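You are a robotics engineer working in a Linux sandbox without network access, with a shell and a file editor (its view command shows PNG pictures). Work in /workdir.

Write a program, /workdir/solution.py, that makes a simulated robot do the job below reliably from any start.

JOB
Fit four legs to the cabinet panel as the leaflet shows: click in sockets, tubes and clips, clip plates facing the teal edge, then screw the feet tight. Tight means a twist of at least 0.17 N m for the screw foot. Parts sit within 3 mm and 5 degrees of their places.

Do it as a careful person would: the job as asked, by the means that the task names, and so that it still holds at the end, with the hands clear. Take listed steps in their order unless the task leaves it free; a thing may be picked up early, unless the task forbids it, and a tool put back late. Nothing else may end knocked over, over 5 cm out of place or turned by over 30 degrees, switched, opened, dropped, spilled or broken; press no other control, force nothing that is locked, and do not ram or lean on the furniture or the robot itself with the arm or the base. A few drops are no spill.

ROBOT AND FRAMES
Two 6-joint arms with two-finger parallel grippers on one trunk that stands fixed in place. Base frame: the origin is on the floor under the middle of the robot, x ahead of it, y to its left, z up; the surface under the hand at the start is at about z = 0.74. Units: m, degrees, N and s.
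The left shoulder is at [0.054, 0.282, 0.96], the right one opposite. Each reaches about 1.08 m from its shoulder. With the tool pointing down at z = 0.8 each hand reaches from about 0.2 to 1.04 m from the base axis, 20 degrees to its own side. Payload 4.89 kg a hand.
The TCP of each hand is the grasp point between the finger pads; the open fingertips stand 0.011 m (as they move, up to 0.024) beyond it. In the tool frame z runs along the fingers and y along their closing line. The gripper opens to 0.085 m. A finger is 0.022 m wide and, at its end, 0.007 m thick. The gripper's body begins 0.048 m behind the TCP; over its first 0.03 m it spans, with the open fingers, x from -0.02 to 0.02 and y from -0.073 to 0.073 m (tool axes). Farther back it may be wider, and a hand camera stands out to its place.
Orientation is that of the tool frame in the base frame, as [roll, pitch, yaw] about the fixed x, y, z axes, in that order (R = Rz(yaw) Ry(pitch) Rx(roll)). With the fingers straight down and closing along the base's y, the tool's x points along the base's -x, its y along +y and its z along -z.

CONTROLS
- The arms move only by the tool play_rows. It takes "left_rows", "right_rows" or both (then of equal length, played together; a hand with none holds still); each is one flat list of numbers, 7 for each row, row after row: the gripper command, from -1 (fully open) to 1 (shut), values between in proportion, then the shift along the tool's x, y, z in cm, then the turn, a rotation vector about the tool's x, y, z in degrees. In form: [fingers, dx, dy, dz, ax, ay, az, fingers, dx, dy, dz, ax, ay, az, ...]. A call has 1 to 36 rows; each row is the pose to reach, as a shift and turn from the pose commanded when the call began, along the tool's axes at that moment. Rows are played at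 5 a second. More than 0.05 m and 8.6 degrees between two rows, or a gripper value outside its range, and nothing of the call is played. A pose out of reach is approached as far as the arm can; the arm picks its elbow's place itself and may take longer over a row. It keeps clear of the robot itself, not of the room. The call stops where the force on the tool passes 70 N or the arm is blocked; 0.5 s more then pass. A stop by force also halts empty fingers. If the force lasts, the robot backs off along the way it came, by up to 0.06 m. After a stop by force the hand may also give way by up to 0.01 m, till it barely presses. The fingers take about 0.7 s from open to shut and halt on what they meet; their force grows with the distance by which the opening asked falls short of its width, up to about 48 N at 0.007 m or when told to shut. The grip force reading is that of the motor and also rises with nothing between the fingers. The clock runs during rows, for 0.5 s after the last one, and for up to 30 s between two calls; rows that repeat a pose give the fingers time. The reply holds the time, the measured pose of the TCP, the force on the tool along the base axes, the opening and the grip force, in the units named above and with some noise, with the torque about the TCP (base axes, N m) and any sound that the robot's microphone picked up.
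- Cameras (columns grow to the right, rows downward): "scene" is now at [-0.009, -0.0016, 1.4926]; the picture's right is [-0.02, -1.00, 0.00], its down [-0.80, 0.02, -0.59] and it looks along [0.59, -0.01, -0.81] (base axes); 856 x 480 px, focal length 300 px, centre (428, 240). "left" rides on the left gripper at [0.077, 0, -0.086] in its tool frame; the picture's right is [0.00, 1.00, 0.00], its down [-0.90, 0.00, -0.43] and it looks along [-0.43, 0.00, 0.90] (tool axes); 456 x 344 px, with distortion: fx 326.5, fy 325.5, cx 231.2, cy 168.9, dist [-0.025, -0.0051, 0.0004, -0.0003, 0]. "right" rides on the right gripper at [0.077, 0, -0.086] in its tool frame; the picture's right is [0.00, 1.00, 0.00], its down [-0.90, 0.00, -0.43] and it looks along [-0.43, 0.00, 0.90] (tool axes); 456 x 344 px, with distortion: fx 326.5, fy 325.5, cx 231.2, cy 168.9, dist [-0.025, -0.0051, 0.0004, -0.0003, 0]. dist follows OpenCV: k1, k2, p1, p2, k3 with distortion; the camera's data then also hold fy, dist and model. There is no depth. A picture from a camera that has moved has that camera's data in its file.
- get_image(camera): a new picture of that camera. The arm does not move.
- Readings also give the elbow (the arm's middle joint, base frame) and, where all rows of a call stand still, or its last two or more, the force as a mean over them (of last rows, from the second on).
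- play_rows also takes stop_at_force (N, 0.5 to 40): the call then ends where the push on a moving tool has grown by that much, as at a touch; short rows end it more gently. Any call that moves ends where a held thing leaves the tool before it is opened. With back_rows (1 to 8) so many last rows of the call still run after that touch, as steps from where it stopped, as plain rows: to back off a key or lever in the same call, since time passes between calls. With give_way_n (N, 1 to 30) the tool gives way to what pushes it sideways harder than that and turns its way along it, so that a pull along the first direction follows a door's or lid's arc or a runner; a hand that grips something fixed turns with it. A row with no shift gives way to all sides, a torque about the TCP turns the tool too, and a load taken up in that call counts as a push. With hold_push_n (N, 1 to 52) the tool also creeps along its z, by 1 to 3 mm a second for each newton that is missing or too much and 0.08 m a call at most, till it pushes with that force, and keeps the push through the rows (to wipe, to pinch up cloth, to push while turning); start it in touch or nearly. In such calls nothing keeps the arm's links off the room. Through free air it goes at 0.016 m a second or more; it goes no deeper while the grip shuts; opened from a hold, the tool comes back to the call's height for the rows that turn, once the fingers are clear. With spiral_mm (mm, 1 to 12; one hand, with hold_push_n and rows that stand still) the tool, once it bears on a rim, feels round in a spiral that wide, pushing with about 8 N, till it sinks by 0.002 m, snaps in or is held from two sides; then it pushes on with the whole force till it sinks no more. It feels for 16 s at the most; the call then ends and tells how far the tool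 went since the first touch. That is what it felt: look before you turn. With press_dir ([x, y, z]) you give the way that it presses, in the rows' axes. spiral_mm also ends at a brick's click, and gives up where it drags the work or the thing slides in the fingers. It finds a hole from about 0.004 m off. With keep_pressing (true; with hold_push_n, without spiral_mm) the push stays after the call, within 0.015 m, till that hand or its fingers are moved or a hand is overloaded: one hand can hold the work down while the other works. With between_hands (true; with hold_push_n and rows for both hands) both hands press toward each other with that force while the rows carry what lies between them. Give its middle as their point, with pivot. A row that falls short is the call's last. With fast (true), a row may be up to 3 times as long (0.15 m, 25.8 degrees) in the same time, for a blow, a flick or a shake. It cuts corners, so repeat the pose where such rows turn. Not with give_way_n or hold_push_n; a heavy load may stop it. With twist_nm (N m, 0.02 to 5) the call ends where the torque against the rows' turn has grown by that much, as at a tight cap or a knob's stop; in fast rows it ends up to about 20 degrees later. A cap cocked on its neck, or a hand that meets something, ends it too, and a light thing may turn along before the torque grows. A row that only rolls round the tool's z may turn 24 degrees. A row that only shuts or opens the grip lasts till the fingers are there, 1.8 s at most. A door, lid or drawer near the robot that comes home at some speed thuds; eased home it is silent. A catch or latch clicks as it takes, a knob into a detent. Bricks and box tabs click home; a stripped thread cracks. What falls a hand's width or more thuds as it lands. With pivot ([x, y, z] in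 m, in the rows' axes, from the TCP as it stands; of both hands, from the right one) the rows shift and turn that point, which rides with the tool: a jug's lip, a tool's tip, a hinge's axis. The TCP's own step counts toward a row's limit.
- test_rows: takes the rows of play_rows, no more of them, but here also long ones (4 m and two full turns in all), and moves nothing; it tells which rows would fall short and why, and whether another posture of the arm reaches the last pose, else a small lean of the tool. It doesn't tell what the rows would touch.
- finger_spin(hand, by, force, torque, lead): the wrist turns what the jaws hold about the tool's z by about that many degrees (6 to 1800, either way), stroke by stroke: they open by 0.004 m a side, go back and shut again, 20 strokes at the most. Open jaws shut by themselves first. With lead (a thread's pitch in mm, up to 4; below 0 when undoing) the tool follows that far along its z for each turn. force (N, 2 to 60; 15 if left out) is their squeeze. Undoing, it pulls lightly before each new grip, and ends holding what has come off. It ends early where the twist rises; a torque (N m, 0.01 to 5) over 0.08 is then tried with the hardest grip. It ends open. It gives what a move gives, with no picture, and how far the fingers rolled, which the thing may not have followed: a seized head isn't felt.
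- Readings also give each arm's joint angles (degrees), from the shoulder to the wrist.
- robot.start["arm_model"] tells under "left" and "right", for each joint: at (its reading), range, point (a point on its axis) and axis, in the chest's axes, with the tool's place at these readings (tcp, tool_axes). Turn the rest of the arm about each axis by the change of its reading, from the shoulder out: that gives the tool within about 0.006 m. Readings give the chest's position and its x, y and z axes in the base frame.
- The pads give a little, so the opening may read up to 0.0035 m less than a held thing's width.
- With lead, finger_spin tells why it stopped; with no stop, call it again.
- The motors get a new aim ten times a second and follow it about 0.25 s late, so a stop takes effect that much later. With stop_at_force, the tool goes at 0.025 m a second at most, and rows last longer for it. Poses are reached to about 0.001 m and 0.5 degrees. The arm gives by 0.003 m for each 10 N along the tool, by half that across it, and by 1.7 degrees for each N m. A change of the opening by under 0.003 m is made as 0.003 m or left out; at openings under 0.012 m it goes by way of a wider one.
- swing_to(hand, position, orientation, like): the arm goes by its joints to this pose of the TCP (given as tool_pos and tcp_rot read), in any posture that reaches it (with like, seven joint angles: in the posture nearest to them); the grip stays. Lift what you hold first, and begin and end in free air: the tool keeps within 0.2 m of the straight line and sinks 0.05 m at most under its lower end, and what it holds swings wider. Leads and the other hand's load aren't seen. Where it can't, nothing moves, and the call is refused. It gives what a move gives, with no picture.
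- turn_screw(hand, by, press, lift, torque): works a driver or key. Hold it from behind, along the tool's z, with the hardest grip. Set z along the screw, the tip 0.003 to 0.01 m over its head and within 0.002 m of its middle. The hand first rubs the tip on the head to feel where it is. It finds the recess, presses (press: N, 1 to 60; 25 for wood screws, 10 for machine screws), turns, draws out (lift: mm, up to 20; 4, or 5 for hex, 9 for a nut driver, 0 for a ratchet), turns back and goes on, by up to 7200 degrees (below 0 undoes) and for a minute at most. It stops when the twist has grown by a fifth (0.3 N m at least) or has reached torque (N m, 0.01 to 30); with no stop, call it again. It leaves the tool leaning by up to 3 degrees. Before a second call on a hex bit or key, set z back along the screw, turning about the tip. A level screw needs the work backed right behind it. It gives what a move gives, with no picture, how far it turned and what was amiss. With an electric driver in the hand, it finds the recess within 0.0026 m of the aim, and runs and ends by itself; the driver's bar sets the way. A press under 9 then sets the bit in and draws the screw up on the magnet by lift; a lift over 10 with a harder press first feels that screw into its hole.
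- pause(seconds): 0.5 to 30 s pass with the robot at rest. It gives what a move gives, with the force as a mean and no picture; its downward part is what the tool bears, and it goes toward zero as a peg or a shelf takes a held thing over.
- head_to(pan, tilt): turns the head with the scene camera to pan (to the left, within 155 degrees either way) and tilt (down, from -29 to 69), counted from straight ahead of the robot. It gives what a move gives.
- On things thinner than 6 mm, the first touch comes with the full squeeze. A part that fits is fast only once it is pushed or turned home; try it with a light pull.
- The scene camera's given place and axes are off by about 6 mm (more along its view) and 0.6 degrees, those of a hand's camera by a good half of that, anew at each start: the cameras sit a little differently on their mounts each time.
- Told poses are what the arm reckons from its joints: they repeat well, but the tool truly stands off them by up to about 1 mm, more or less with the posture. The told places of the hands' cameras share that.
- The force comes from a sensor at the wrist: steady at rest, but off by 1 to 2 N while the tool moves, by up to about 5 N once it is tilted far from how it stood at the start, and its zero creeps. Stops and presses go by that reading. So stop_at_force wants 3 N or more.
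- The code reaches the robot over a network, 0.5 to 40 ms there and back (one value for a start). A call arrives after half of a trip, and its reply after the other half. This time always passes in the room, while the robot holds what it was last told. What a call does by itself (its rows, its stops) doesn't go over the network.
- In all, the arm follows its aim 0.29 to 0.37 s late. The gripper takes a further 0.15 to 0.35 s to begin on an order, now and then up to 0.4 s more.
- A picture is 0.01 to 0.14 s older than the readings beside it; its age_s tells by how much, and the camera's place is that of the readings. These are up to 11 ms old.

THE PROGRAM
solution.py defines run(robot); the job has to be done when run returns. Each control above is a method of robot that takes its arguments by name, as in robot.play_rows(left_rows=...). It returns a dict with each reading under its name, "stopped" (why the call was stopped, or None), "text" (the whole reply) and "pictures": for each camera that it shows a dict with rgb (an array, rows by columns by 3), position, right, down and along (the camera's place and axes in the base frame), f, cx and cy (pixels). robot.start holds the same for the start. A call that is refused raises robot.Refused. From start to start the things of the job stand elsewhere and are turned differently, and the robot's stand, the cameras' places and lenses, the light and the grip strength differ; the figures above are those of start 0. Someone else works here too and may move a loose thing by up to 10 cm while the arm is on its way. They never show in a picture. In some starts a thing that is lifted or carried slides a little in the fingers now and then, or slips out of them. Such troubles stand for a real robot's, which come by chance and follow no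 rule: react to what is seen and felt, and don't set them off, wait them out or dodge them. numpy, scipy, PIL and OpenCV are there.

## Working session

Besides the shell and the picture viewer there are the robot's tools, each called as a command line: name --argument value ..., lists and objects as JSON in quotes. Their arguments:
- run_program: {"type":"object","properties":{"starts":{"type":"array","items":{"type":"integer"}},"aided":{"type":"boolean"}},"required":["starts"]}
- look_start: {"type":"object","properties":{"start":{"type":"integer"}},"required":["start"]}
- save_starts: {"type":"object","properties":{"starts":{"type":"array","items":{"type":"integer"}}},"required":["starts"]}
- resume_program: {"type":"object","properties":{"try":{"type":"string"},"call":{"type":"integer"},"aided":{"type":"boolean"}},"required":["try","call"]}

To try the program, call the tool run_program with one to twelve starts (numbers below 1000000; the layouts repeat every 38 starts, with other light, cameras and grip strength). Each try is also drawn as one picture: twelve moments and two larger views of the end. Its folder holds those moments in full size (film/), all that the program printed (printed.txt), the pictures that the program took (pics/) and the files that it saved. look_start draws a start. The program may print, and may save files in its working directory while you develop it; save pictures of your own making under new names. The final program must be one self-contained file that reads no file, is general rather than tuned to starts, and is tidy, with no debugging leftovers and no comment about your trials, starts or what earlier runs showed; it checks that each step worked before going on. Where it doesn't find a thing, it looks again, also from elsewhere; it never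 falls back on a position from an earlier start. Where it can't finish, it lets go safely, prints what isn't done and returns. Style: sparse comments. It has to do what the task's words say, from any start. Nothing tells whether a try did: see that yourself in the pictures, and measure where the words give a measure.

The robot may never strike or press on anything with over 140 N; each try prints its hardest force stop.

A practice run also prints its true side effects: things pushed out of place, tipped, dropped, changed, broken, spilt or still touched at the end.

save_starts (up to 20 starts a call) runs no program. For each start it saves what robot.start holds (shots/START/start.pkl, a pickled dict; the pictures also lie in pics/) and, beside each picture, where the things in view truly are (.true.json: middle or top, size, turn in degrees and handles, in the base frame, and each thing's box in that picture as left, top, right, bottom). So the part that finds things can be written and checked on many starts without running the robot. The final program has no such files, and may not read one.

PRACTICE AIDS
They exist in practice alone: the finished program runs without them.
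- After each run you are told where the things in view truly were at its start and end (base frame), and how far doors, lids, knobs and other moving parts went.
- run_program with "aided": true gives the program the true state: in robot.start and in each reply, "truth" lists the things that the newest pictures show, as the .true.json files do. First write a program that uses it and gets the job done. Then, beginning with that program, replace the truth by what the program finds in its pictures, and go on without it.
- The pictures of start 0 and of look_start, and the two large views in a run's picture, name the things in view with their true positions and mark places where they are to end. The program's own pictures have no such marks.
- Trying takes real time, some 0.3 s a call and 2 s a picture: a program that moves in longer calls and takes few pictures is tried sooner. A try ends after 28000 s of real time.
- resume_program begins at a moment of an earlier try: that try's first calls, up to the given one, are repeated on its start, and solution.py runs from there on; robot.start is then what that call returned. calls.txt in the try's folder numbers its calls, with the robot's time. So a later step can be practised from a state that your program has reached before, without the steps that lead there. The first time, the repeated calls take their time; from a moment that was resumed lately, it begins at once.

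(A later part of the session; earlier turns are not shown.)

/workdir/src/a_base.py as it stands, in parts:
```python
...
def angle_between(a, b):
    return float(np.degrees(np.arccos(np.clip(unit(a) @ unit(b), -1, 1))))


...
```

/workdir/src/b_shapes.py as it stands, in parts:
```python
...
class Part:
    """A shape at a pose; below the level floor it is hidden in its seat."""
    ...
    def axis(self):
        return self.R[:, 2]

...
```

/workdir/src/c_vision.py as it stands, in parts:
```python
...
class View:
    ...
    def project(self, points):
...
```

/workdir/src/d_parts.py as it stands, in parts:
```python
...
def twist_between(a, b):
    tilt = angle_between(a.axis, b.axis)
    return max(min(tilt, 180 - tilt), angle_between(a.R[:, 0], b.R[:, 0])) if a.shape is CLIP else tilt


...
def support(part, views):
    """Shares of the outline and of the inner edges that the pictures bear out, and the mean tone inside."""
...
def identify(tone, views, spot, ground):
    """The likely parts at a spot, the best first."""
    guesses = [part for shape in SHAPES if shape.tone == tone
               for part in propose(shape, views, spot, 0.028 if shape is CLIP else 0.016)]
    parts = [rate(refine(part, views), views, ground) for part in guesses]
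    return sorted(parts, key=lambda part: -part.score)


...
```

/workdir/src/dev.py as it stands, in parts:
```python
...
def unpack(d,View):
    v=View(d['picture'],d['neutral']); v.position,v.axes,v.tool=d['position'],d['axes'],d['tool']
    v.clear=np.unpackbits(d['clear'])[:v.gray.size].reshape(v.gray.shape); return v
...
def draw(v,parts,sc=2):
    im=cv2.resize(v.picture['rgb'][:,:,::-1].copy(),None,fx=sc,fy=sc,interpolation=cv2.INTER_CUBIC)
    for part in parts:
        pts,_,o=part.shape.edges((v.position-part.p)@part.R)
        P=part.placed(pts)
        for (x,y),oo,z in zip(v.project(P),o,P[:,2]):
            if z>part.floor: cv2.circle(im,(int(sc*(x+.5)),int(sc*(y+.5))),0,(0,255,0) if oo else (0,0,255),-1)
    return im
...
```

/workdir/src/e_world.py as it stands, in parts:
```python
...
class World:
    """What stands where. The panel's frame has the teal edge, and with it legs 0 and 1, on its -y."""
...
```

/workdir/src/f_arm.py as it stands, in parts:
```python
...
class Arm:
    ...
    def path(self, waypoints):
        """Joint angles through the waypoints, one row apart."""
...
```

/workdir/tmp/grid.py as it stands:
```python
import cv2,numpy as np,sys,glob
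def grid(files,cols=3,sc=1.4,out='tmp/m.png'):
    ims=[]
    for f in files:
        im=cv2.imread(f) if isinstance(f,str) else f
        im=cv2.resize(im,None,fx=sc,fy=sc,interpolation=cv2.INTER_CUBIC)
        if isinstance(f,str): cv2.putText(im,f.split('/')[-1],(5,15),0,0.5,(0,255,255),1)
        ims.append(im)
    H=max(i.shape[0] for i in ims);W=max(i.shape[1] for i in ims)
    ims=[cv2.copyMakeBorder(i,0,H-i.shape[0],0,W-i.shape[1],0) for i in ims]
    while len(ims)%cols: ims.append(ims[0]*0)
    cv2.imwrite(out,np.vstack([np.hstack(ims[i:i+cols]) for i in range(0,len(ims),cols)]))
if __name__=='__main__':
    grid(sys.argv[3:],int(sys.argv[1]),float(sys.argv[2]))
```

run_program --starts '[0,1,2,3,5,7,12,14,22,30,32,34]' --aided true

```text
start 0: the program ran to its end; ended at 159 s after 138 calls; force stops 0; side effects: none; picture: runs/016_start0/film.png
truly, at the start (base frame, m): cabinet bottom panel middle [0.549, -0.005, 0.749], turned -89.0 degrees; leg socket middle [0.391, 0.206, 0.771], turned -111.0 degrees; leg tube middle [0.58, 0.2, 0.77], turned 38.0 degrees; screw foot middle [0.625, 0.287, 0.775], turned -81.0 degrees; plinth clip middle [0.512, 0.399, 0.761], turned 99.0 degrees; leg socket middle [0.36, -0.361, 0.759], turned -160.0 degrees; leg tube middle [0.493, -0.235, 0.77], turned 38.0 degrees; screw foot middle [0.538, -0.46, 0.758], turned 93.0 degrees; plinth clip middle [0.53, -0.357, 0.761], turned 54.0 degrees; leg socket middle [0.441, 0.359, 0.773], turned -81.0 degrees; leg tube middle [0.513, 0.323, 0.77], turned 92.0 degrees; screw foot middle [0.609, 0.386, 0.775], turned -81.0 degrees; leg socket middle [0.446, -0.36, 0.773], turned -88.0 degrees; leg tube middle [0.528, -0.292, 0.79], turned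 -88.0 degrees; screw foot middle [0.739, -0.36, 0.761], turned 10.0 degrees; parts board middle [0.518, 0.321, 0.758], turned -81.0 degrees
truly, at the end (base frame, m): cabinet bottom panel middle [0.549, -0.005, 0.749], turned -89.0 degrees; leg socket middle [0.391, 0.206, 0.771], turned -111.0 degrees; leg tube middle [0.58, 0.2, 0.77], turned 38.0 degrees; screw foot middle [0.625, 0.287, 0.775], turned -81.0 degrees; plinth clip middle [0.512, 0.399, 0.761], turned 99.0 degrees; leg socket middle [0.36, -0.361, 0.759], turned -160.0 degrees; leg tube middle [0.493, -0.235, 0.77], turned 38.0 degrees; screw foot middle [0.538, -0.46, 0.758], turned 93.0 degrees; plinth clip middle [0.53, -0.357, 0.761], turned 54.0 degrees; leg socket middle [0.441, 0.359, 0.773], turned -81.0 degrees; leg tube middle [0.513, 0.323, 0.77], turned 92.0 degrees; screw foot middle [0.609, 0.386, 0.775], turned -81.0 degrees; leg socket middle [0.446, -0.36, 0.773], turned -88.0 degrees; leg tube middle [0.528, -0.292, 0.79], turned -88.0 degrees; screw foot middle [0.739, -0.36, 0.761], turned 10.0 degrees; parts board middle [0.518, 0.321, 0.758], turned -81.0 degrees
14 246.29481101036072

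start 1: the program ran to its end; ended at 160 s after 138 calls; force stops 0; side effects: none; picture: runs/016_start1/film.png
truly, at the start (base frame, m): cabinet bottom panel middle [0.475, -0.05, 0.749], turned -90.0 degrees; leg socket middle [0.331, 0.191, 0.771], turned -27.0 degrees; leg tube middle [0.562, 0.139, 0.77], turned 142.0 degrees; screw foot middle [0.692, 0.201, 0.761], turned 127.0 degrees; plinth clip middle [0.471, 0.324, 0.761], turned -68.0 degrees; leg socket middle [0.41, -0.507, 0.759], turned 124.0 degrees; leg tube middle [0.456, -0.577, 0.758], turned 48.0 degrees; screw foot middle [0.485, -0.25, 0.773], turned 162.0 degrees; plinth clip middle [0.489, -0.445, 0.761], turned -90.0 degrees; leg socket middle [0.38, 0.43, 0.766], turned -70.0 degrees; leg tube middle [0.49, 0.255, 0.79], turned -90.0 degrees; screw foot middle [0.575, 0.32, 0.775], turned -90.0 degrees; leg socket middle [0.405, -0.42, 0.773], turned -90.0 degrees; leg tube middle [0.461, -0.354, 0.77], turned -10.0 degrees; screw foot middle [0.606, -0.488, 0.773], turned -155.0 degrees; parts board middle [0.475, -0.37, 0.758], turned -90.0 degrees
truly, at the end (base frame, m): cabinet bottom panel middle [0.475, -0.05, 0.749], turned -90.0 degrees; leg socket middle [0.331, 0.191, 0.771], turned -27.0 degrees; leg tube middle [0.562, 0.139, 0.77], turned 142.0 degrees; screw foot middle [0.692, 0.201, 0.761], turned 127.0 degrees; plinth clip middle [0.471, 0.324, 0.761], turned -68.0 degrees; leg socket middle [0.41, -0.507, 0.759], turned 124.0 degrees; leg tube middle [0.456, -0.577, 0.758], turned 48.0 degrees; screw foot middle [0.485, -0.25, 0.773], turned 162.0 degrees; plinth clip middle [0.489, -0.445, 0.761], turned -90.0 degrees; leg socket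 middle [0.38, 0.43, 0.766], turned -70.0 degrees; leg tube middle [0.49, 0.255, 0.79], turned -90.0 degrees; screw foot middle [0.575, 0.32, 0.775], turned -90.0 degrees; leg socket middle [0.405, -0.42, 0.773], turned -90.0 degrees; leg tube middle [0.461, -0.354, 0.77], turned -10.0 degrees; screw foot middle [0.606, -0.488, 0.773], turned -155.0 degrees; parts board middle [0.475, 0.27, 0.758], turned -90.0 degrees
14 264.71751737594604

start 2: the program ran to its end; ended at 154 s after 138 calls; force stops 0; side effects: none; picture: runs/016_start2/film.png
truly, at the start (base frame, m): cabinet bottom panel middle [0.466, 0.028, 0.749], turned 7.0 degrees; leg socket middle [0.339, 0.243, 0.771], turned 25.0 degrees; leg tube middle [0.612, 0.448, 0.769], turned 18.0 degrees; screw foot middle [0.499, 0.251, 0.773], turned -122.0 degrees; plinth clip middle [0.493, 0.439, 0.761], turned 81.0 degrees; leg socket middle [0.403, -0.175, 0.766], turned -156.0 degrees; leg tube middle [0.294, -0.346, 0.758], turned -161.0 degrees; screw foot middle [0.61, -0.259, 0.773], turned 156.0 degrees; plinth clip middle [0.51, -0.434, 0.761], turned -178.0 degrees; leg socket middle [0.405, 0.37, 0.773], turned -90.0 degrees; leg tube middle [0.5, 0.362, 0.77], turned -107.0 degrees; screw foot middle [0.575, 0.37, 0.775], turned -90.0 degrees; leg socket middle [0.405, -0.382, 0.773], turned -87.0 degrees; leg tube middle [0.487, -0.313, 0.79], turned -87.0 degrees; screw foot middle [0.576, -0.528, 0.761], turned -83.0 degrees; parts board middle [0.472, -0.328, 0.758], turned -87.0 degrees
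truly, at the end (base frame, m): cabinet bottom panel middle [0.466, 0.028, 0.749], turned 7.0 degrees; leg socket middle [0.339, 0.243, 0.771], turned 25.0 degrees; leg tube middle [0.612, 0.448, 0.769], turned 18.0 degrees; screw foot middle [0.499, 0.251, 0.773], turned -122.0 degrees; plinth clip middle [0.493, 0.439, 0.761], turned 81.0 degrees; leg socket middle [0.403, -0.175, 0.766], turned -156.0 degrees; leg tube middle [0.294, -0.346, 0.758], turned -161.0 degrees; screw foot middle [0.61, -0.259, 0.773], turned 156.0 degrees; plinth clip middle [0.51, -0.434, 0.761], turned -178.0 degrees; leg socket middle [0.405, 0.37, 0.773], turned -90.0 degrees; leg tube middle [0.5, 0.362, 0.77], turned -107.0 degrees; screw foot middle [0.575, 0.37, 0.775], turned -90.0 degrees; leg socket middle [0.405, -0.382, 0.773], turned -87.0 degrees; leg tube middle [0.487, -0.313, 0.79], turned -87.0 degrees; screw foot middle [0.576, -0.528, 0.761], turned -83.0 degrees; parts board middle [0.475, 0.32, 0.758], turned -90.0 degrees
14 246.32350325584412

start 3: the program ran to its end; ended at 150 s after 138 calls; force stops 0; side effects: none; picture: runs/016_start3/film.png
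truly, at the start (base frame, m): cabinet bottom panel middle [0.499, 0.035, 0.749], turned -91.0 degrees; leg socket middle [0.317, 0.343, 0.759], turned -119.0 degrees; leg tube middle [0.626, 0.59, 0.758], turned 56.0 degrees; screw foot middle [0.382, 0.249, 0.773], turned 176.0 degrees; plinth clip middle [0.49, 0.441, 0.761], turned -92.0 degrees; leg socket middle [0.408, -0.233, 0.773], turned -88.0 degrees; leg tube middle [0.342, -0.288, 0.77], turned 133.0 degrees; screw foot middle [0.496, -0.171, 0.773], turned 5.0 degrees; plinth clip middle [0.519, -0.367, 0.761], turned 167.0 degrees; leg socket middle [0.405, 0.419, 0.773], turned -92.0 degrees; leg tube middle [0.462, 0.346, 0.77], turned 74.0 degrees; screw foot middle [0.575, 0.414, 0.775], turned -92.0 degrees; leg socket middle [0.411, -0.333, 0.773], turned -88.0 degrees; leg tube middle [0.519, -0.256, 0.77], turned -91.0 degrees; screw foot middle [0.581, -0.327, 0.775], turned -88.0 degrees; parts board middle [0.474, 0.367, 0.758], turned -92.0 degrees
truly, at the end (base frame, m): cabinet bottom panel middle [0.499, 0.035, 0.749], turned -91.0 degrees; leg socket middle [0.317, 0.343, 0.759], turned -119.0 degrees; leg tube middle [0.626, 0.59, 0.758], turned 56.0 degrees; screw foot middle [0.382, 0.249, 0.773], turned 176.0 degrees; plinth clip middle [0.49, 0.441, 0.761], turned -92.0 degrees; leg socket middle [0.408, -0.233, 0.773], turned -88.0 degrees; leg tube middle [0.342, -0.288, 0.77], turned 133.0 degrees; screw foot middle [0.496, -0.171, 0.773], turned 5.0 degrees; plinth clip middle [0.519, -0.367, 0.761], turned 167.0 degrees; leg socket middle [0.405, 0.419, 0.773], turned -92.0 degrees; leg tube middle [0.462, 0.346, 0.77], turned 74.0 degrees; screw foot middle [0.575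, 0.414, 0.775], turned -92.0 degrees; leg socket middle [0.411, -0.333, 0.773], turned -88.0 degrees; leg tube middle [0.519, -0.256, 0.77], turned -91.0 degrees; screw foot middle [0.581, -0.327, 0.775], turned -88.0 degrees; parts board middle [0.474, 0.367, 0.758], turned -92.0 degrees
14 237.46036767959595

start 5: the program ran to its end; ended at 158 s after 138 calls; force stops 0; side effects: none; picture: runs/016_start5/film.png
truly, at the start (base frame, m): cabinet bottom panel middle [0.496, 0.094, 0.749], turned 14.0 degrees; leg socket middle [0.357, 0.507, 0.759], turned -3.0 degrees; leg tube middle [0.624, 0.537, 0.77], turned -171.0 degrees; screw foot middle [0.665, 0.363, 0.773], turned 54.0 degrees; plinth clip middle [0.544, 0.514, 0.761], turned 44.0 degrees; leg socket middle [0.396, -0.174, 0.771], turned 92.0 degrees; leg tube middle [0.634, -0.421, 0.759], turned 71.0 degrees; screw foot middle [0.579, -0.368, 0.757], turned 84.0 degrees; plinth clip middle [0.541, -0.291, 0.761], turned -87.0 degrees; leg socket middle [0.459, 0.476, 0.773], turned -93.0 degrees; leg tube middle [0.544, 0.422, 0.77], turned 104.0 degrees; screw foot middle [0.628, 0.466, 0.775], turned -93.0 degrees; leg socket middle [0.429, -0.39, 0.766], turned 90.0 degrees; leg tube middle [0.514, -0.188, 0.77], turned 67.0 degrees; screw foot middle [0.742, -0.24, 0.761], turned -143.0 degrees; parts board middle [0.523, -0.217, 0.758], turned -87.0 degrees
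truly, at the end (base frame, m): cabinet bottom panel middle [0.496, 0.094, 0.749], turned 14.0 degrees; leg socket middle [0.357, 0.507, 0.759], turned -3.0 degrees; leg tube middle [0.624, 0.537, 0.77], turned -171.0 degrees; screw foot middle [0.665, 0.363, 0.773], turned 54.0 degrees; plinth clip middle [0.544, 0.514, 0.761], turned 44.0 degrees; leg socket middle [0.396, -0.174, 0.771], turned 92.0 degrees; leg tube middle [0.634, -0.421, 0.759], turned 71.0 degrees; screw foot middle [0.579, -0.368, 0.757], turned 84.0 degrees; plinth clip middle [0.541, -0.291, 0.761], turned -87.0 degrees; leg socket middle [0.459, 0.476, 0.773], turned -93.0 degrees; leg tube middle [0.544, 0.422, 0.77], turned 104.0 degrees; screw foot middle [0.628, 0.466, 0.775], turned -93.0 degrees; leg socket middle [0.429, -0.39, 0.766], turned 90.0 degrees; leg tube middle [0.514, -0.188, 0.77], turned 67.0 degrees; screw foot middle [0.742, -0.24, 0.761], turned -143.0 degrees; parts board middle [0.526, 0.422, 0.758], turned -93.0 degrees
14 251.6132938861847

start 7: the program ran to its end; ended at 155 s after 138 calls; force stops 0; side effects: none; picture: runs/016_start7/film.png
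truly, at the start (base frame, m): cabinet bottom panel middle [0.423, -0.049, 0.749], turned 1.0 degrees; leg socket middle [0.357, 0.274, 0.771], turned 20.0 degrees; leg tube middle [0.399, 0.095, 0.757], turned -103.0 degrees; screw foot middle [0.584, 0.421, 0.757], turned -150.0 degrees; plinth clip middle [0.504, 0.357, 0.761], turned 2.0 degrees; leg socket middle [0.318, -0.369, 0.759], turned -7.0 degrees; leg tube middle [0.339, -0.275, 0.77], turned -174.0 degrees; screw foot middle [0.565, -0.227, 0.761], turned 67.0 degrees; plinth clip middle [0.516, -0.453, 0.761], turned 0.0 degrees; leg socket middle [0.387, 0.435, 0.766], turned -160.0 degrees; leg tube middle [0.487, 0.256, 0.79], turned -93.0 degrees; screw foot middle [0.576, 0.316, 0.775], turned -93.0 degrees; leg socket middle [0.422, -0.529, 0.766], turned -26.0 degrees; leg tube middle [0.501, -0.349, 0.77], turned 31.0 degrees; screw foot middle [0.575, -0.42, 0.775], turned -90.0 degrees; parts board middle [0.473, 0.272, 0.758], turned -93.0 degrees
truly, at the end (base frame, m): cabinet bottom panel middle [0.423, -0.049, 0.749], turned 1.0 degrees; leg socket middle [0.357, 0.274, 0.771], turned 20.0 degrees; leg tube middle [0.399, 0.095, 0.757], turned -103.0 degrees; screw foot middle [0.584, 0.421, 0.757], turned -150.0 degrees; plinth clip middle [0.504, 0.357, 0.761], turned 2.0 degrees; leg socket middle [0.318, -0.369, 0.759], turned -7.0 degrees; leg tube middle [0.339, -0.275, 0.77], turned -174.0 degrees; screw foot middle [0.565, -0.227, 0.761], turned 67.0 degrees; plinth clip middle [0.516, -0.453, 0.761], turned 0.0 degrees; leg socket middle [0.387, 0.435, 0.766], turned -160.0 degrees; leg tube middle [0.487, 0.256, 0.79], turned -93.0 degrees; screw foot middle [0.576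, 0.316, 0.775], turned -93.0 degrees; leg socket middle [0.422, -0.529, 0.766], turned -26.0 degrees; leg tube middle [0.501, -0.349, 0.77], turned 31.0 degrees; screw foot middle [0.575, -0.42, 0.775], turned -90.0 degrees; parts board middle [0.473, 0.272, 0.758], turned -93.0 degrees
14 263.92613911628723

start 12: the program ran to its end; ended at 151 s after 138 calls; force stops 0; side effects: none; picture: runs/016_start12/film.png
truly, at the start (base frame, m): cabinet bottom panel middle [0.446, 0.038, 0.749], turned -169.0 degrees; leg socket middle [0.405, 0.32, 0.773], turned -90.0 degrees; leg tube middle [0.313, 0.434, 0.763], turned 99.0 degrees; screw foot middle [0.334, 0.32, 0.773], turned -7.0 degrees; plinth clip middle [0.489, 0.445, 0.761], turned -90.0 degrees; leg socket middle [0.344, -0.201, 0.771], turned 89.0 degrees; leg tube middle [0.315, -0.324, 0.763], turned 123.0 degrees; screw foot middle [0.644, -0.254, 0.757], turned 103.0 degrees; plinth clip middle [0.489, -0.345, 0.761], turned -90.0 degrees; leg socket middle [0.405, 0.42, 0.773], turned -90.0 degrees; leg tube middle [0.503, 0.385, 0.77], turned 133.0 degrees; screw foot middle [0.575, 0.42, 0.775], turned -90.0 degrees; leg socket middle [0.405, -0.32, 0.773], turned -90.0 degrees; leg tube middle [0.486, -0.251, 0.77], turned 164.0 degrees; screw foot middle [0.596, -0.389, 0.773], turned -10.0 degrees; leaflet middle [0.777, 0.145, 0.873], turned -102.0 degrees
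truly, at the end (base frame, m): cabinet bottom panel middle [0.446, 0.038, 0.749], turned -169.0 degrees; leg socket middle [0.405, 0.32, 0.773], turned -90.0 degrees; leg tube middle [0.313, 0.434, 0.763], turned 99.0 degrees; screw foot middle [0.334, 0.32, 0.773], turned -7.0 degrees; plinth clip middle [0.489, 0.445, 0.761], turned -90.0 degrees; leg socket middle [0.344, -0.201, 0.771], turned 89.0 degrees; leg tube middle [0.315, -0.324, 0.763], turned 123.0 degrees; screw foot middle [0.644, -0.254, 0.757], turned 103.0 degrees; plinth clip middle [0.489, -0.345, 0.761], turned -90.0 degrees; leg socket middle [0.405, 0.42, 0.773], turned -90.0 degrees; leg tube middle [0.503, 0.385, 0.77], turned 133.0 degrees; screw foot middle [0.575, 0.42, 0.775], turned -90.0 degrees; leg socket middle [0.405, -0.32, 0.773], turned -90.0 degrees; leg tube middle [0.486, -0.251, 0.77], turned 164.0 degrees; screw foot middle [0.596, -0.389, 0.773], turned -10.0 degrees; parts board middle [0.475, 0.37, 0.758], turned -90.0 degrees
14 247.02333641052246

start 14: the program ran to its end; ended at 157 s after 138 calls; force stops 0; side effects: none; picture: runs/016_start14/film.png
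truly, at the start (base frame, m): cabinet bottom panel middle [0.418, 0.057, 0.749], turned -86.0 degrees; leg socket middle [0.355, 0.32, 0.773], turned -90.0 degrees; leg tube middle [0.54, 0.224, 0.762], turned -111.0 degrees; screw foot middle [0.244, 0.28, 0.757], turned 116.0 degrees; plinth clip middle [0.445, 0.486, 0.761], turned -127.0 degrees; leg socket middle [0.352, -0.225, 0.773], turned -88.0 degrees; leg tube middle [0.254, -0.182, 0.758], turned -178.0 degrees; screw foot middle [0.443, -0.189, 0.773], turned 132.0 degrees; plinth clip middle [0.447, -0.377, 0.761], turned -103.0 degrees; leg socket middle [0.333, 0.532, 0.765], turned -125.0 degrees; leg tube middle [0.42, 0.361, 0.77], turned 119.0 degrees; screw foot middle [0.525, 0.42, 0.775], turned -90.0 degrees; leg socket middle [0.355, -0.325, 0.773], turned -88.0 degrees; leg tube middle [0.424, -0.309, 0.77], turned -136.0 degrees; screw foot middle [0.526, -0.38, 0.774], turned 112.0 degrees; parts board middle [0.425, 0.37, 0.758], turned -90.0 degrees
truly, at the end (base frame, m): cabinet bottom panel middle [0.418, 0.057, 0.749], turned -86.0 degrees; leg socket middle [0.355, 0.32, 0.773], turned -90.0 degrees; leg tube middle [0.54, 0.224, 0.762], turned -111.0 degrees; screw foot middle [0.244, 0.28, 0.757], turned 116.0 degrees; plinth clip middle [0.445, 0.486, 0.761], turned -127.0 degrees; leg socket middle [0.352, -0.225, 0.773], turned -88.0 degrees; leg tube middle [0.254, -0.182, 0.758], turned -178.0 degrees; screw foot middle [0.443, -0.189, 0.773], turned 132.0 degrees; plinth clip middle [0.447, -0.377, 0.761], turned -103.0 degrees; leg tube middle [0.42, 0.361, 0.77], turned 119.0 degrees; screw foot middle [0.525, 0.42, 0.775], turned -90.0 degrees; leg socket middle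 [0.355, -0.325, 0.773], turned -88.0 degrees; leg tube middle [0.424, -0.309, 0.77], turned -136.0 degrees; screw foot middle [0.526, -0.38, 0.774], turned 112.0 degrees; parts board middle [0.425, 0.37, 0.758], turned -90.0 degrees; leaflet middle [0.716, 0.1, 0.873], turned -90.0 degrees
14 240.4561984539032

start 22: the program ran to its end; ended at 154 s after 138 calls; force stops 0; side effects: none; picture: runs/016_start22/film.png
truly, at the start (base frame, m): cabinet bottom panel middle [0.438, -0.047, 0.749], turned -93.0 degrees; leg socket middle [0.432, 0.195, 0.771], turned -2.0 degrees; leg tube middle [0.245, 0.217, 0.758], turned -180.0 degrees; screw foot middle [0.368, 0.398, 0.773], turned -4.0 degrees; plinth clip middle [0.435, 0.352, 0.761], turned -91.0 degrees; leg socket middle [0.249, -0.395, 0.759], turned 172.0 degrees; leg tube middle [0.292, -0.289, 0.77], turned -94.0 degrees; screw foot middle [0.399, -0.26, 0.773], turned -28.0 degrees; plinth clip middle [0.422, -0.443, 0.761], turned -91.0 degrees; leg socket middle [0.35, 0.328, 0.773], turned -91.0 degrees; leg tube middle [0.434, 0.262, 0.79], turned -91.0 degrees; screw foot middle [0.52, 0.326, 0.775], turned -91.0 degrees; leg socket middle [0.339, -0.416, 0.773], turned -91.0 degrees; leg tube middle [0.425, -0.353, 0.79], turned -91.0 degrees; screw foot middle [0.508, -0.42, 0.775], turned -91.0 degrees; parts board middle [0.41, -0.367, 0.758], turned -91.0 degrees
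truly, at the end (base frame, m): cabinet bottom panel middle [0.438, -0.047, 0.749], turned -93.0 degrees; leg socket middle [0.432, 0.195, 0.771], turned -2.0 degrees; leg tube middle [0.245, 0.217, 0.758], turned -180.0 degrees; screw foot middle [0.368, 0.398, 0.773], turned -4.0 degrees; plinth clip middle [0.435, 0.352, 0.761], turned -91.0 degrees; leg socket middle [0.249, -0.395, 0.759], turned 172.0 degrees; leg tube middle [0.292, -0.289, 0.77], turned -94.0 degrees; screw foot middle [0.399, -0.26, 0.773], turned -28.0 degrees; plinth clip middle [0.422, -0.443, 0.761], turned -91.0 degrees; leg socket middle [0.35, 0.328, 0.773], turned -91.0 degrees; leg tube middle [0.434, 0.262, 0.79], turned -91.0 degrees; screw foot middle [0.52, 0.326, 0.775], turned -91.0 degrees; leg socket middle [0.339, -0.416, 0.773], turned -91.0 degrees; leg tube middle [0.425, -0.353, 0.79], turned -91.0 degrees; screw foot middle [0.508, -0.42, 0.775], turned -91.0 degrees; parts board middle [0.419, 0.277, 0.758], turned -91.0 degrees
13 254.85007405281067

start 30: the program ran to its end; ended at 150 s after 138 calls; force stops 0; side effects: none; picture: runs/016_start30/film.png
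truly, at the start (base frame, m): cabinet bottom panel middle [0.444, 0.013, 0.749], turned -92.0 degrees; leg socket middle [0.463, 0.288, 0.771], turned -163.0 degrees; leg tube middle [0.28, 0.3, 0.758], turned 75.0 degrees; screw foot middle [0.304, 0.24, 0.757], turned -18.0 degrees; plinth clip middle [0.489, 0.395, 0.761], turned -90.0 degrees; leg socket middle [0.353, -0.422, 0.771], turned -23.0 degrees; leg tube middle [0.34, -0.15, 0.764], turned 91.0 degrees; screw foot middle [0.292, -0.292, 0.757], turned 109.0 degrees; plinth clip middle [0.475, -0.371, 0.761], turned -92.0 degrees; leg socket middle [0.405, 0.37, 0.773], turned -90.0 degrees; leg tube middle [0.571, 0.441, 0.769], turned -101.0 degrees; screw foot middle [0.575, 0.37, 0.775], turned -90.0 degrees; leg socket middle [0.392, -0.344, 0.773], turned -92.0 degrees; leg tube middle [0.484, -0.302, 0.77], turned 18.0 degrees; screw foot middle [0.561, -0.349, 0.775], turned -92.0 degrees; parts board middle [0.475, 0.32, 0.758], turned -90.0 degrees
truly, at the end (base frame, m): cabinet bottom panel middle [0.444, 0.013, 0.749], turned -92.0 degrees; leg socket middle [0.463, 0.288, 0.771], turned -163.0 degrees; leg tube middle [0.28, 0.3, 0.758], turned 75.0 degrees; screw foot middle [0.304, 0.24, 0.757], turned -18.0 degrees; plinth clip middle [0.489, 0.395, 0.761], turned -90.0 degrees; leg socket middle [0.353, -0.422, 0.771], turned -23.0 degrees; leg tube middle [0.34, -0.15, 0.764], turned 91.0 degrees; screw foot middle [0.292, -0.292, 0.757], turned 109.0 degrees; plinth clip middle [0.475, -0.371, 0.761], turned -92.0 degrees; leg socket middle [0.405, 0.37, 0.773], turned -90.0 degrees; leg tube middle [0.571, 0.441, 0.769], turned -101.0 degrees; screw foot middle [0.575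, 0.37, 0.775], turned -90.0 degrees; leg socket middle [0.392, -0.344, 0.773], turned -92.0 degrees; leg tube middle [0.484, -0.302, 0.77], turned 18.0 degrees; screw foot middle [0.561, -0.349, 0.775], turned -92.0 degrees; parts board middle [0.475, 0.32, 0.758], turned -90.0 degrees
15 248.4509403705597

start 32: the program ran to its end; ended at 161 s after 138 calls; force stops 0; side effects: none; picture: runs/016_start32/film.png
truly, at the start (base frame, m): cabinet bottom panel middle [0.443, -0.016, 0.749], turned -170.0 degrees; leg socket middle [0.477, 0.18, 0.759], turned 87.0 degrees; leg tube middle [0.31, 0.417, 0.762], turned 135.0 degrees; screw foot middle [0.403, 0.191, 0.773], turned 105.0 degrees; plinth clip middle [0.504, 0.407, 0.761], turned -44.0 degrees; leg socket middle [0.359, -0.296, 0.771], turned 145.0 degrees; leg tube middle [0.337, -0.209, 0.77], turned -118.0 degrees; screw foot middle [0.563, -0.446, 0.773], turned -71.0 degrees; plinth clip middle [0.489, -0.395, 0.761], turned -90.0 degrees; leg socket middle [0.405, 0.475, 0.766], turned -149.0 degrees; leg tube middle [0.49, 0.305, 0.79], turned -90.0 degrees; screw foot middle [0.575, 0.37, 0.775], turned -90.0 degrees; leg socket middle [0.425, -0.481, 0.766], turned 7.0 degrees; leg tube middle [0.49, -0.305, 0.79], turned -90.0 degrees; screw foot middle [0.705, -0.356, 0.761], turned -72.0 degrees; leaflet middle [0.782, 0.065, 0.873], turned -94.0 degrees
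truly, at the end (base frame, m): cabinet bottom panel middle [0.443, -0.016, 0.749], turned -170.0 degrees; leg socket middle [0.477, 0.18, 0.759], turned 87.0 degrees; leg tube middle [0.31, 0.417, 0.762], turned 135.0 degrees; screw foot middle [0.403, 0.191, 0.773], turned 105.0 degrees; plinth clip middle [0.504, 0.407, 0.761], turned -44.0 degrees; leg socket middle [0.359, -0.296, 0.771], turned 145.0 degrees; leg tube middle [0.337, -0.209, 0.77], turned -118.0 degrees; screw foot middle [0.563, -0.446, 0.773], turned -71.0 degrees; plinth clip middle [0.489, -0.395, 0.761], turned -90.0 degrees; leg socket middle [0.405, 0.475, 0.766], turned -149.0 degrees; leg tube middle [0.49, 0.305, 0.79], turned -90.0 degrees; screw foot middle [0.575, 0.37, 0.775], turned -90.0 degrees; leg socket middle [0.425, -0.481, 0.766], turned 7.0 degrees; leg tube middle [0.49, -0.305, 0.79], turned -90.0 degrees; screw foot middle [0.705, -0.356, 0.761], turned -72.0 degrees; parts board middle [0.475, 0.32, 0.758], turned -90.0 degrees
14 267.65658593177795

start 34: the program ran to its end; ended at 155 s after 138 calls; force stops 0; side effects: none; picture: runs/016_start34/film.png
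truly, at the start (base frame, m): cabinet bottom panel middle [0.487, -0.007, 0.749], turned -2.0 degrees; leg socket middle [0.536, 0.2, 0.759], turned 67.0 degrees; leg tube middle [0.32, 0.415, 0.759], turned -19.0 degrees; screw foot middle [0.427, 0.19, 0.757], turned -119.0 degrees; plinth clip middle [0.55, 0.419, 0.761], turned -91.0 degrees; leg socket middle [0.372, -0.377, 0.759], turned 105.0 degrees; leg tube middle [0.503, -0.236, 0.77], turned 64.0 degrees; screw foot middle [0.581, -0.231, 0.774], turned -93.0 degrees; plinth clip middle [0.544, -0.411, 0.761], turned 176.0 degrees; leg socket middle [0.465, 0.396, 0.773], turned -91.0 degrees; leg tube middle [0.519, 0.332, 0.77], turned 76.0 degrees; screw foot middle [0.635, 0.391, 0.775], turned -91.0 degrees; leg socket middle [0.454, -0.386, 0.773], turned -87.0 degrees; leg tube middle [0.536, -0.317, 0.79], turned -87.0 degrees; screw foot middle [0.624, -0.378, 0.775], turned -87.0 degrees; parts board middle [0.533, 0.344, 0.758], turned -91.0 degrees
truly, at the end (base frame, m): cabinet bottom panel middle [0.487, -0.007, 0.749], turned -2.0 degrees; leg socket middle [0.536, 0.2, 0.759], turned 67.0 degrees; leg tube middle [0.32, 0.415, 0.759], turned -19.0 degrees; screw foot middle [0.427, 0.19, 0.757], turned -119.0 degrees; plinth clip middle [0.55, 0.419, 0.761], turned -91.0 degrees; leg socket middle [0.372, -0.377, 0.759], turned 105.0 degrees; leg tube middle [0.503, -0.236, 0.77], turned 64.0 degrees; screw foot middle [0.581, -0.231, 0.774], turned -93.0 degrees; plinth clip middle [0.544, -0.411, 0.761], turned 176.0 degrees; leg socket middle [0.465, 0.396, 0.773], turned -91.0 degrees; leg tube middle [0.519, 0.332, 0.77], turned 76.0 degrees; screw foot middle [0.635,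 0.391, 0.775], turned -91.0 degrees; leg socket middle [0.454, -0.386, 0.773], turned -87.0 degrees; leg tube middle [0.536, -0.317, 0.79], turned -87.0 degrees; screw foot middle [0.624, -0.378, 0.775], turned -87.0 degrees; parts board middle [0.533, 0.344, 0.758], turned -91.0 degrees
13 254.47310757637024
```

```bash
cd /workdir && cat > tmp/t3.py <<'E'
import sys,pickle,glob,time; sys.path.insert(0,'src'); sys.path.insert(0,'tmp')
from g_cell import *
from grid import grid as mgrid
SH={s.name:s for s in SHAPES}
def load(f):
    D=pickle.load(open(f,'rb')); w=World(); w.panel,w.boards,w.leaflet=D['panel'],D['boards'],D['leaflet']
    w.loose=[Part(SH[n],p,R,s) for n,p,R,s in D['loose']]; w.legs=[[SH[n] for n in l] for l in D['legs']]
    return D,w,[dev.unpack(v,View) for v in D['views']]
def centre(p): return p.p+(p.R[:,0]*0.0055 if p.shape is CLIP else 0)
def right(p,t): return t['name'].endswith(p.shape.name) and np.linalg.norm(centre(p)-t['centre'])<0.006 and abs(angle_between(p.axis,UP)-t['tilt'])<14 or (p.shape is CLIP and np.linalg.norm(centre(p)-t['centre'])<0.003 and abs(p.axis[2])>0.98)
if __name__=='__main__':
    rng=np.random.default_rng(0); stats={}; ims=[]
    for f in sorted(glob.glob(sys.argv[1])):
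        D,w,V=load(f)
        if D['span']>0.2: continue
        t=min(D['truth0'],key=lambda t:np.linalg.norm(t['centre']-D['middle'])); sh=SH[t['name'].split()[-1]]
        if len(sys.argv)>2 and sh.name not in sys.argv[2:]: continue
        r=identify(sh.tone,V,np.array(t['centre'])+rng.normal(0,0.004,3),w.ground); a=r[0]
        alt=[x for x in r if x.shape is not a.shape or twist_between(x,a)>30]
        m=a.score-(alt[0].score if alt else 0)
        e=(centre(a)-t['centre'])*1e3; te=angle_between(a.axis,UP)-t['tilt']
        if sh is CLIP: te=min(abs(te),abs(180-te))
        stats.setdefault((sh.name,int(t['tilt']+15)//30*30),[]).append([a.score,m,*e,te])
        if not right(a,t) or m<0.05 or a.score<0.62 or abs(te)>6:
            print(f[9:],sh.name,t['tilt'],'->',a.shape.name,'%.0f'%angle_between(a.axis,UP),'%.2f'%a.score,np.round(support(a,V),2),e.round(1),'alt',[(x.shape.name,round(angle_between(x.axis,UP)),round(float(x.score),2)) for x in alt[:1]])
            for v in V:
                c=(v.project(a.p)*3).astype(int); im=cv2.copyMakeBorder(dev.draw(v,[a],3),200,200,200,200,0); ims.append(im[c[1]+30:c[1]+370,c[0]+30:c[0]+370])
    for k,v in sorted(stats.items()):
        v=np.array(v); print(k,len(v),'score %.2f min %.2f margin min %.2f'%(v[:,0].mean(),v[:,0].min(),v[:,1].min()),'err mean',v[:,2:].mean(0).round(1),'sd',v[:,2:].std(0).round(1))
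    if ims: mgrid(ims[:24],6,1)
E
python tmp/t3.py 'runs/01[56]*/stock*.pkl'; grep -h "NO VIEW\|test_rows" runs/016*/log.txt | cut -c1-150 | head
```

```text
start11/stock_0070.pkl foot 92 -> socket 176 0.54 [0.49 0.63 0.68] [-1.8  5.3 -6.9] alt [('socket', 6, 0.5)]
start11/stock_0094.pkl foot 0 -> foot 2 0.64 [0.7  0.73 0.57] [-0.6 -1.2 -4.7] alt [('socket', 2, 0.61)]
start0/stock_0058.pkl socket 0 -> socket 13 0.67 [0.68 0.55 0.86] [-0.6  0.5 -1.8] alt [('foot', 149, 0.58)]
start0/stock_0088.pkl tube 0 -> tube 1 0.35 [ 0.51  0.52 -0.06] [  0.9   0.6 -16.6] alt [('tube', 85, 0.31)]
start0/stock_0108.pkl tube 90 -> tube 3 0.43 [0.4  0.42 0.61] [-1.9 -5.4  7.9] alt [('tube', 116, 0.41)]
start0/stock_0114.pkl foot 0 -> foot 10 0.59 [0.79 0.59 0.7 ] [ 4.1 -0.2 -5.3] alt [('socket', 6, 0.59)]
start1/stock_0070.pkl foot 0 -> foot 7 0.59 [0.81 0.68 0.16] [ 2.7 -1.3 -4.3] alt [('foot', 55, 0.46)]
start1/stock_0132.pkl tube 0 -> tube 1 0.58 [0.62 0.73 0.12] [ 0.1 -0.7  0.5] alt [('tube', 179, 0.4)]
start1/stock_0138.pkl foot 0 -> foot 9 0.67 [0.72 0.67 0.87] [-1.5  1.2 -2.9] alt [('socket', 6, 0.62)]
start12/stock_0094.pkl foot 0 -> foot 9 0.72 [0.69 0.87 0.65] [-1.4  1.3 -2.3] alt [('socket', 19, 0.59)]
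start12/stock_0138.pkl foot 0 -> socket 2 0.71 [0.69 0.63 0.93] [-0.1 -0.2  7.3] alt [('foot', 9, 0.69)]
start14/stock_0138.pkl foot 0 -> foot 177 0.66 [0.69 0.48 0.94] [ 1.2  2.3 25. ] alt [('foot', 10, 0.58)]
start2/stock_0070.pkl foot 0 -> foot 9 0.63 [0.66 0.77 0.44] [-0.4  2.5 -5.2] alt [('socket', 1, 0.55)]
start2/stock_0088.pkl tube 0 -> tube 1 0.61 [0.68 0.78 0.04] [-0.1 -0.5 -1. ] alt [('tube', 179, 0.47)]
start22/stock_0132.pkl tube 0 -> tube 95 0.15 [0.41 0.38 0.05] [ -1.8 -12.5   9.6] alt [('tube', 53, 0.14)]
start3/stock_0094.pkl foot 0 -> foot 2 0.63 [0.75 0.61 0.77] [ 1.  -1.2 -5.6] alt [('foot', 175, 0.6)]
start3/stock_0132.pkl tube 90 -> tube 80 0.47 [0.48 0.47 0.76] [-0.5  0.  -0.7] alt [('tube', 90, 0.46)]
start30/stock_0094.pkl foot 0 -> socket 6 0.71 [0.75 0.56 0.94] [ 1.1 -0.2  8.1] alt [('foot', 11, 0.7)]
start32/stock_0070.pkl foot 0 -> foot 6 0.57 [0.63 0.79 0.2 ] [ 0.   0.6 -3. ] alt [('socket', 4, 0.54)]
start32/stock_0088.pkl tube 0 -> tube 0 0.59 [ 0.68  0.74 -0.03] [-1.1 -0.4 -0.7] alt [('tube', 179, 0.44)]
start32/stock_0126.pkl socket 110 -> foot 151 0.59 [0.58 0.47 0.85] [-7.9 -0.8  4.7] alt [('socket', 21, 0.54)]
start34/stock_0082.pkl socket 0 -> socket 6 0.77 [0.84 0.57 0.94] [-0.8 -0.5  1. ] alt [('socket', 174, 0.62)]
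start34/stock_0088.pkl tube 0 -> tube 174 0.12 [ 0.28  0.6  -0.09] [ -7.3 -20.   36.1] alt [('tube', 89, 0.1)]
start34/stock_0094.pkl foot 0 -> socket 7 0.63 [0.61 0.6  0.78] [-2.5 -0.8  9.8] alt [('foot', 10, 0.63)]
start34/stock_0132.pkl tube 90 -> tube 3 0.29 [0.26 0.36 0.58] [-1.9 -6.7 11.2] alt [('tube', 120, 0.28)]
start34/stock_0138.pkl foot 0 -> socket 2 0.61 [0.69 0.56 0.43] [-1.   0.6  7.1] alt [('foot', 18, 0.51)]
start5/stock_0088.pkl tube 90 -> tube 88 0.62 [0.58 0.81 0.74] [-0.3 -1.4 -4. ] alt [('tube', 92, 0.49)]
start5/stock_0108.pkl tube 90 -> tube 96 0.56 [0.66 0.36 0.54] [-0.2  0.1  0.9] alt [('tube', 70, 0.45)]
start5/stock_0126.pkl socket 0 -> socket 6 0.77 [0.81 0.7  0.95] [-0.5 -0.2 -0.1] alt [('foot', 177, 0.63)]
start5/stock_0132.pkl tube 90 -> tube 90 0.59 [0.55 0.87 0.48] [-0.2  0.2 -4. ] alt [('tube', 79, 0.36)]
start5/stock_0138.pkl foot 0 -> foot 8 0.73 [0.75 0.71 0.97] [ 1.1 -1.8 -2.6] alt [('socket', 3, 0.69)]
start7/stock_0094.pkl foot 0 -> foot 11 0.68 [0.74 0.81 0.51] [ 1.5 -1.7 -2.3] alt [('socket', 4, 0.63)]
start7/stock_0132.pkl tube 0 -> tube 0 0.59 [0.62 0.74 0.19] [ 0.  -1.   0.8] alt [('tube', 178, 0.43)]
('clip', 0) 26 score 0.84 min 0.77 margin min 0.21 err mean [-0.   0.2 -0.2  1.3] sd [0.7 0.8 0.4 0.6]
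('foot', 0) 37 score 0.74 min 0.57 margin min 0.00 err mean [-0.1  0.3  0.2  8. ] sd [ 1.3  1.2  5.4 28.4]
('foot', 60) 9 score 0.80 min 0.77 margin min 0.22 err mean [ 0.1  0.1  0.8 -1.7] sd [0.9 0.9 0.6 0.5]
('foot', 90) 1 score 0.54 min 0.54 margin min 0.05 err mean [-1.8  5.3 -6.9 83.6] sd [0. 0. 0. 0.]
('foot', 180) 5 score 0.80 min 0.79 margin min 0.24 err mean [-0.4 -0.5  2.1 -1.8] sd [0.8 0.7 0.4 0.4]
('socket', 0) 40 score 0.76 min 0.67 margin min 0.05 err mean [-0.1  0.1 -0.3  2.4] sd [0.7 0.8 0.5 2.6]
('socket', 30) 3 score 0.76 min 0.75 margin min 0.08 err mean [ 0.1 -0.  -0.9  2.8] sd [0.9 0.9 0.5 3.4]
('socket', 120) 9 score 0.80 min 0.59 margin min 0.04 err mean [-0.9 -0.1 -0.1  4.6] sd [ 2.7  0.8  1.7 12.9]
('tube', 0) 9 score 0.48 min 0.12 margin min 0.01 err mean [-1.  -3.6  3.1 30.5] sd [ 2.3  7.  13.3 58.7]
('tube', 90) 43 score 0.73 min 0.29 margin min 0.01 err mean [-0.1 -0.3  0.2 -4.1] sd [ 0.9  1.5  2.3 18.4]
```

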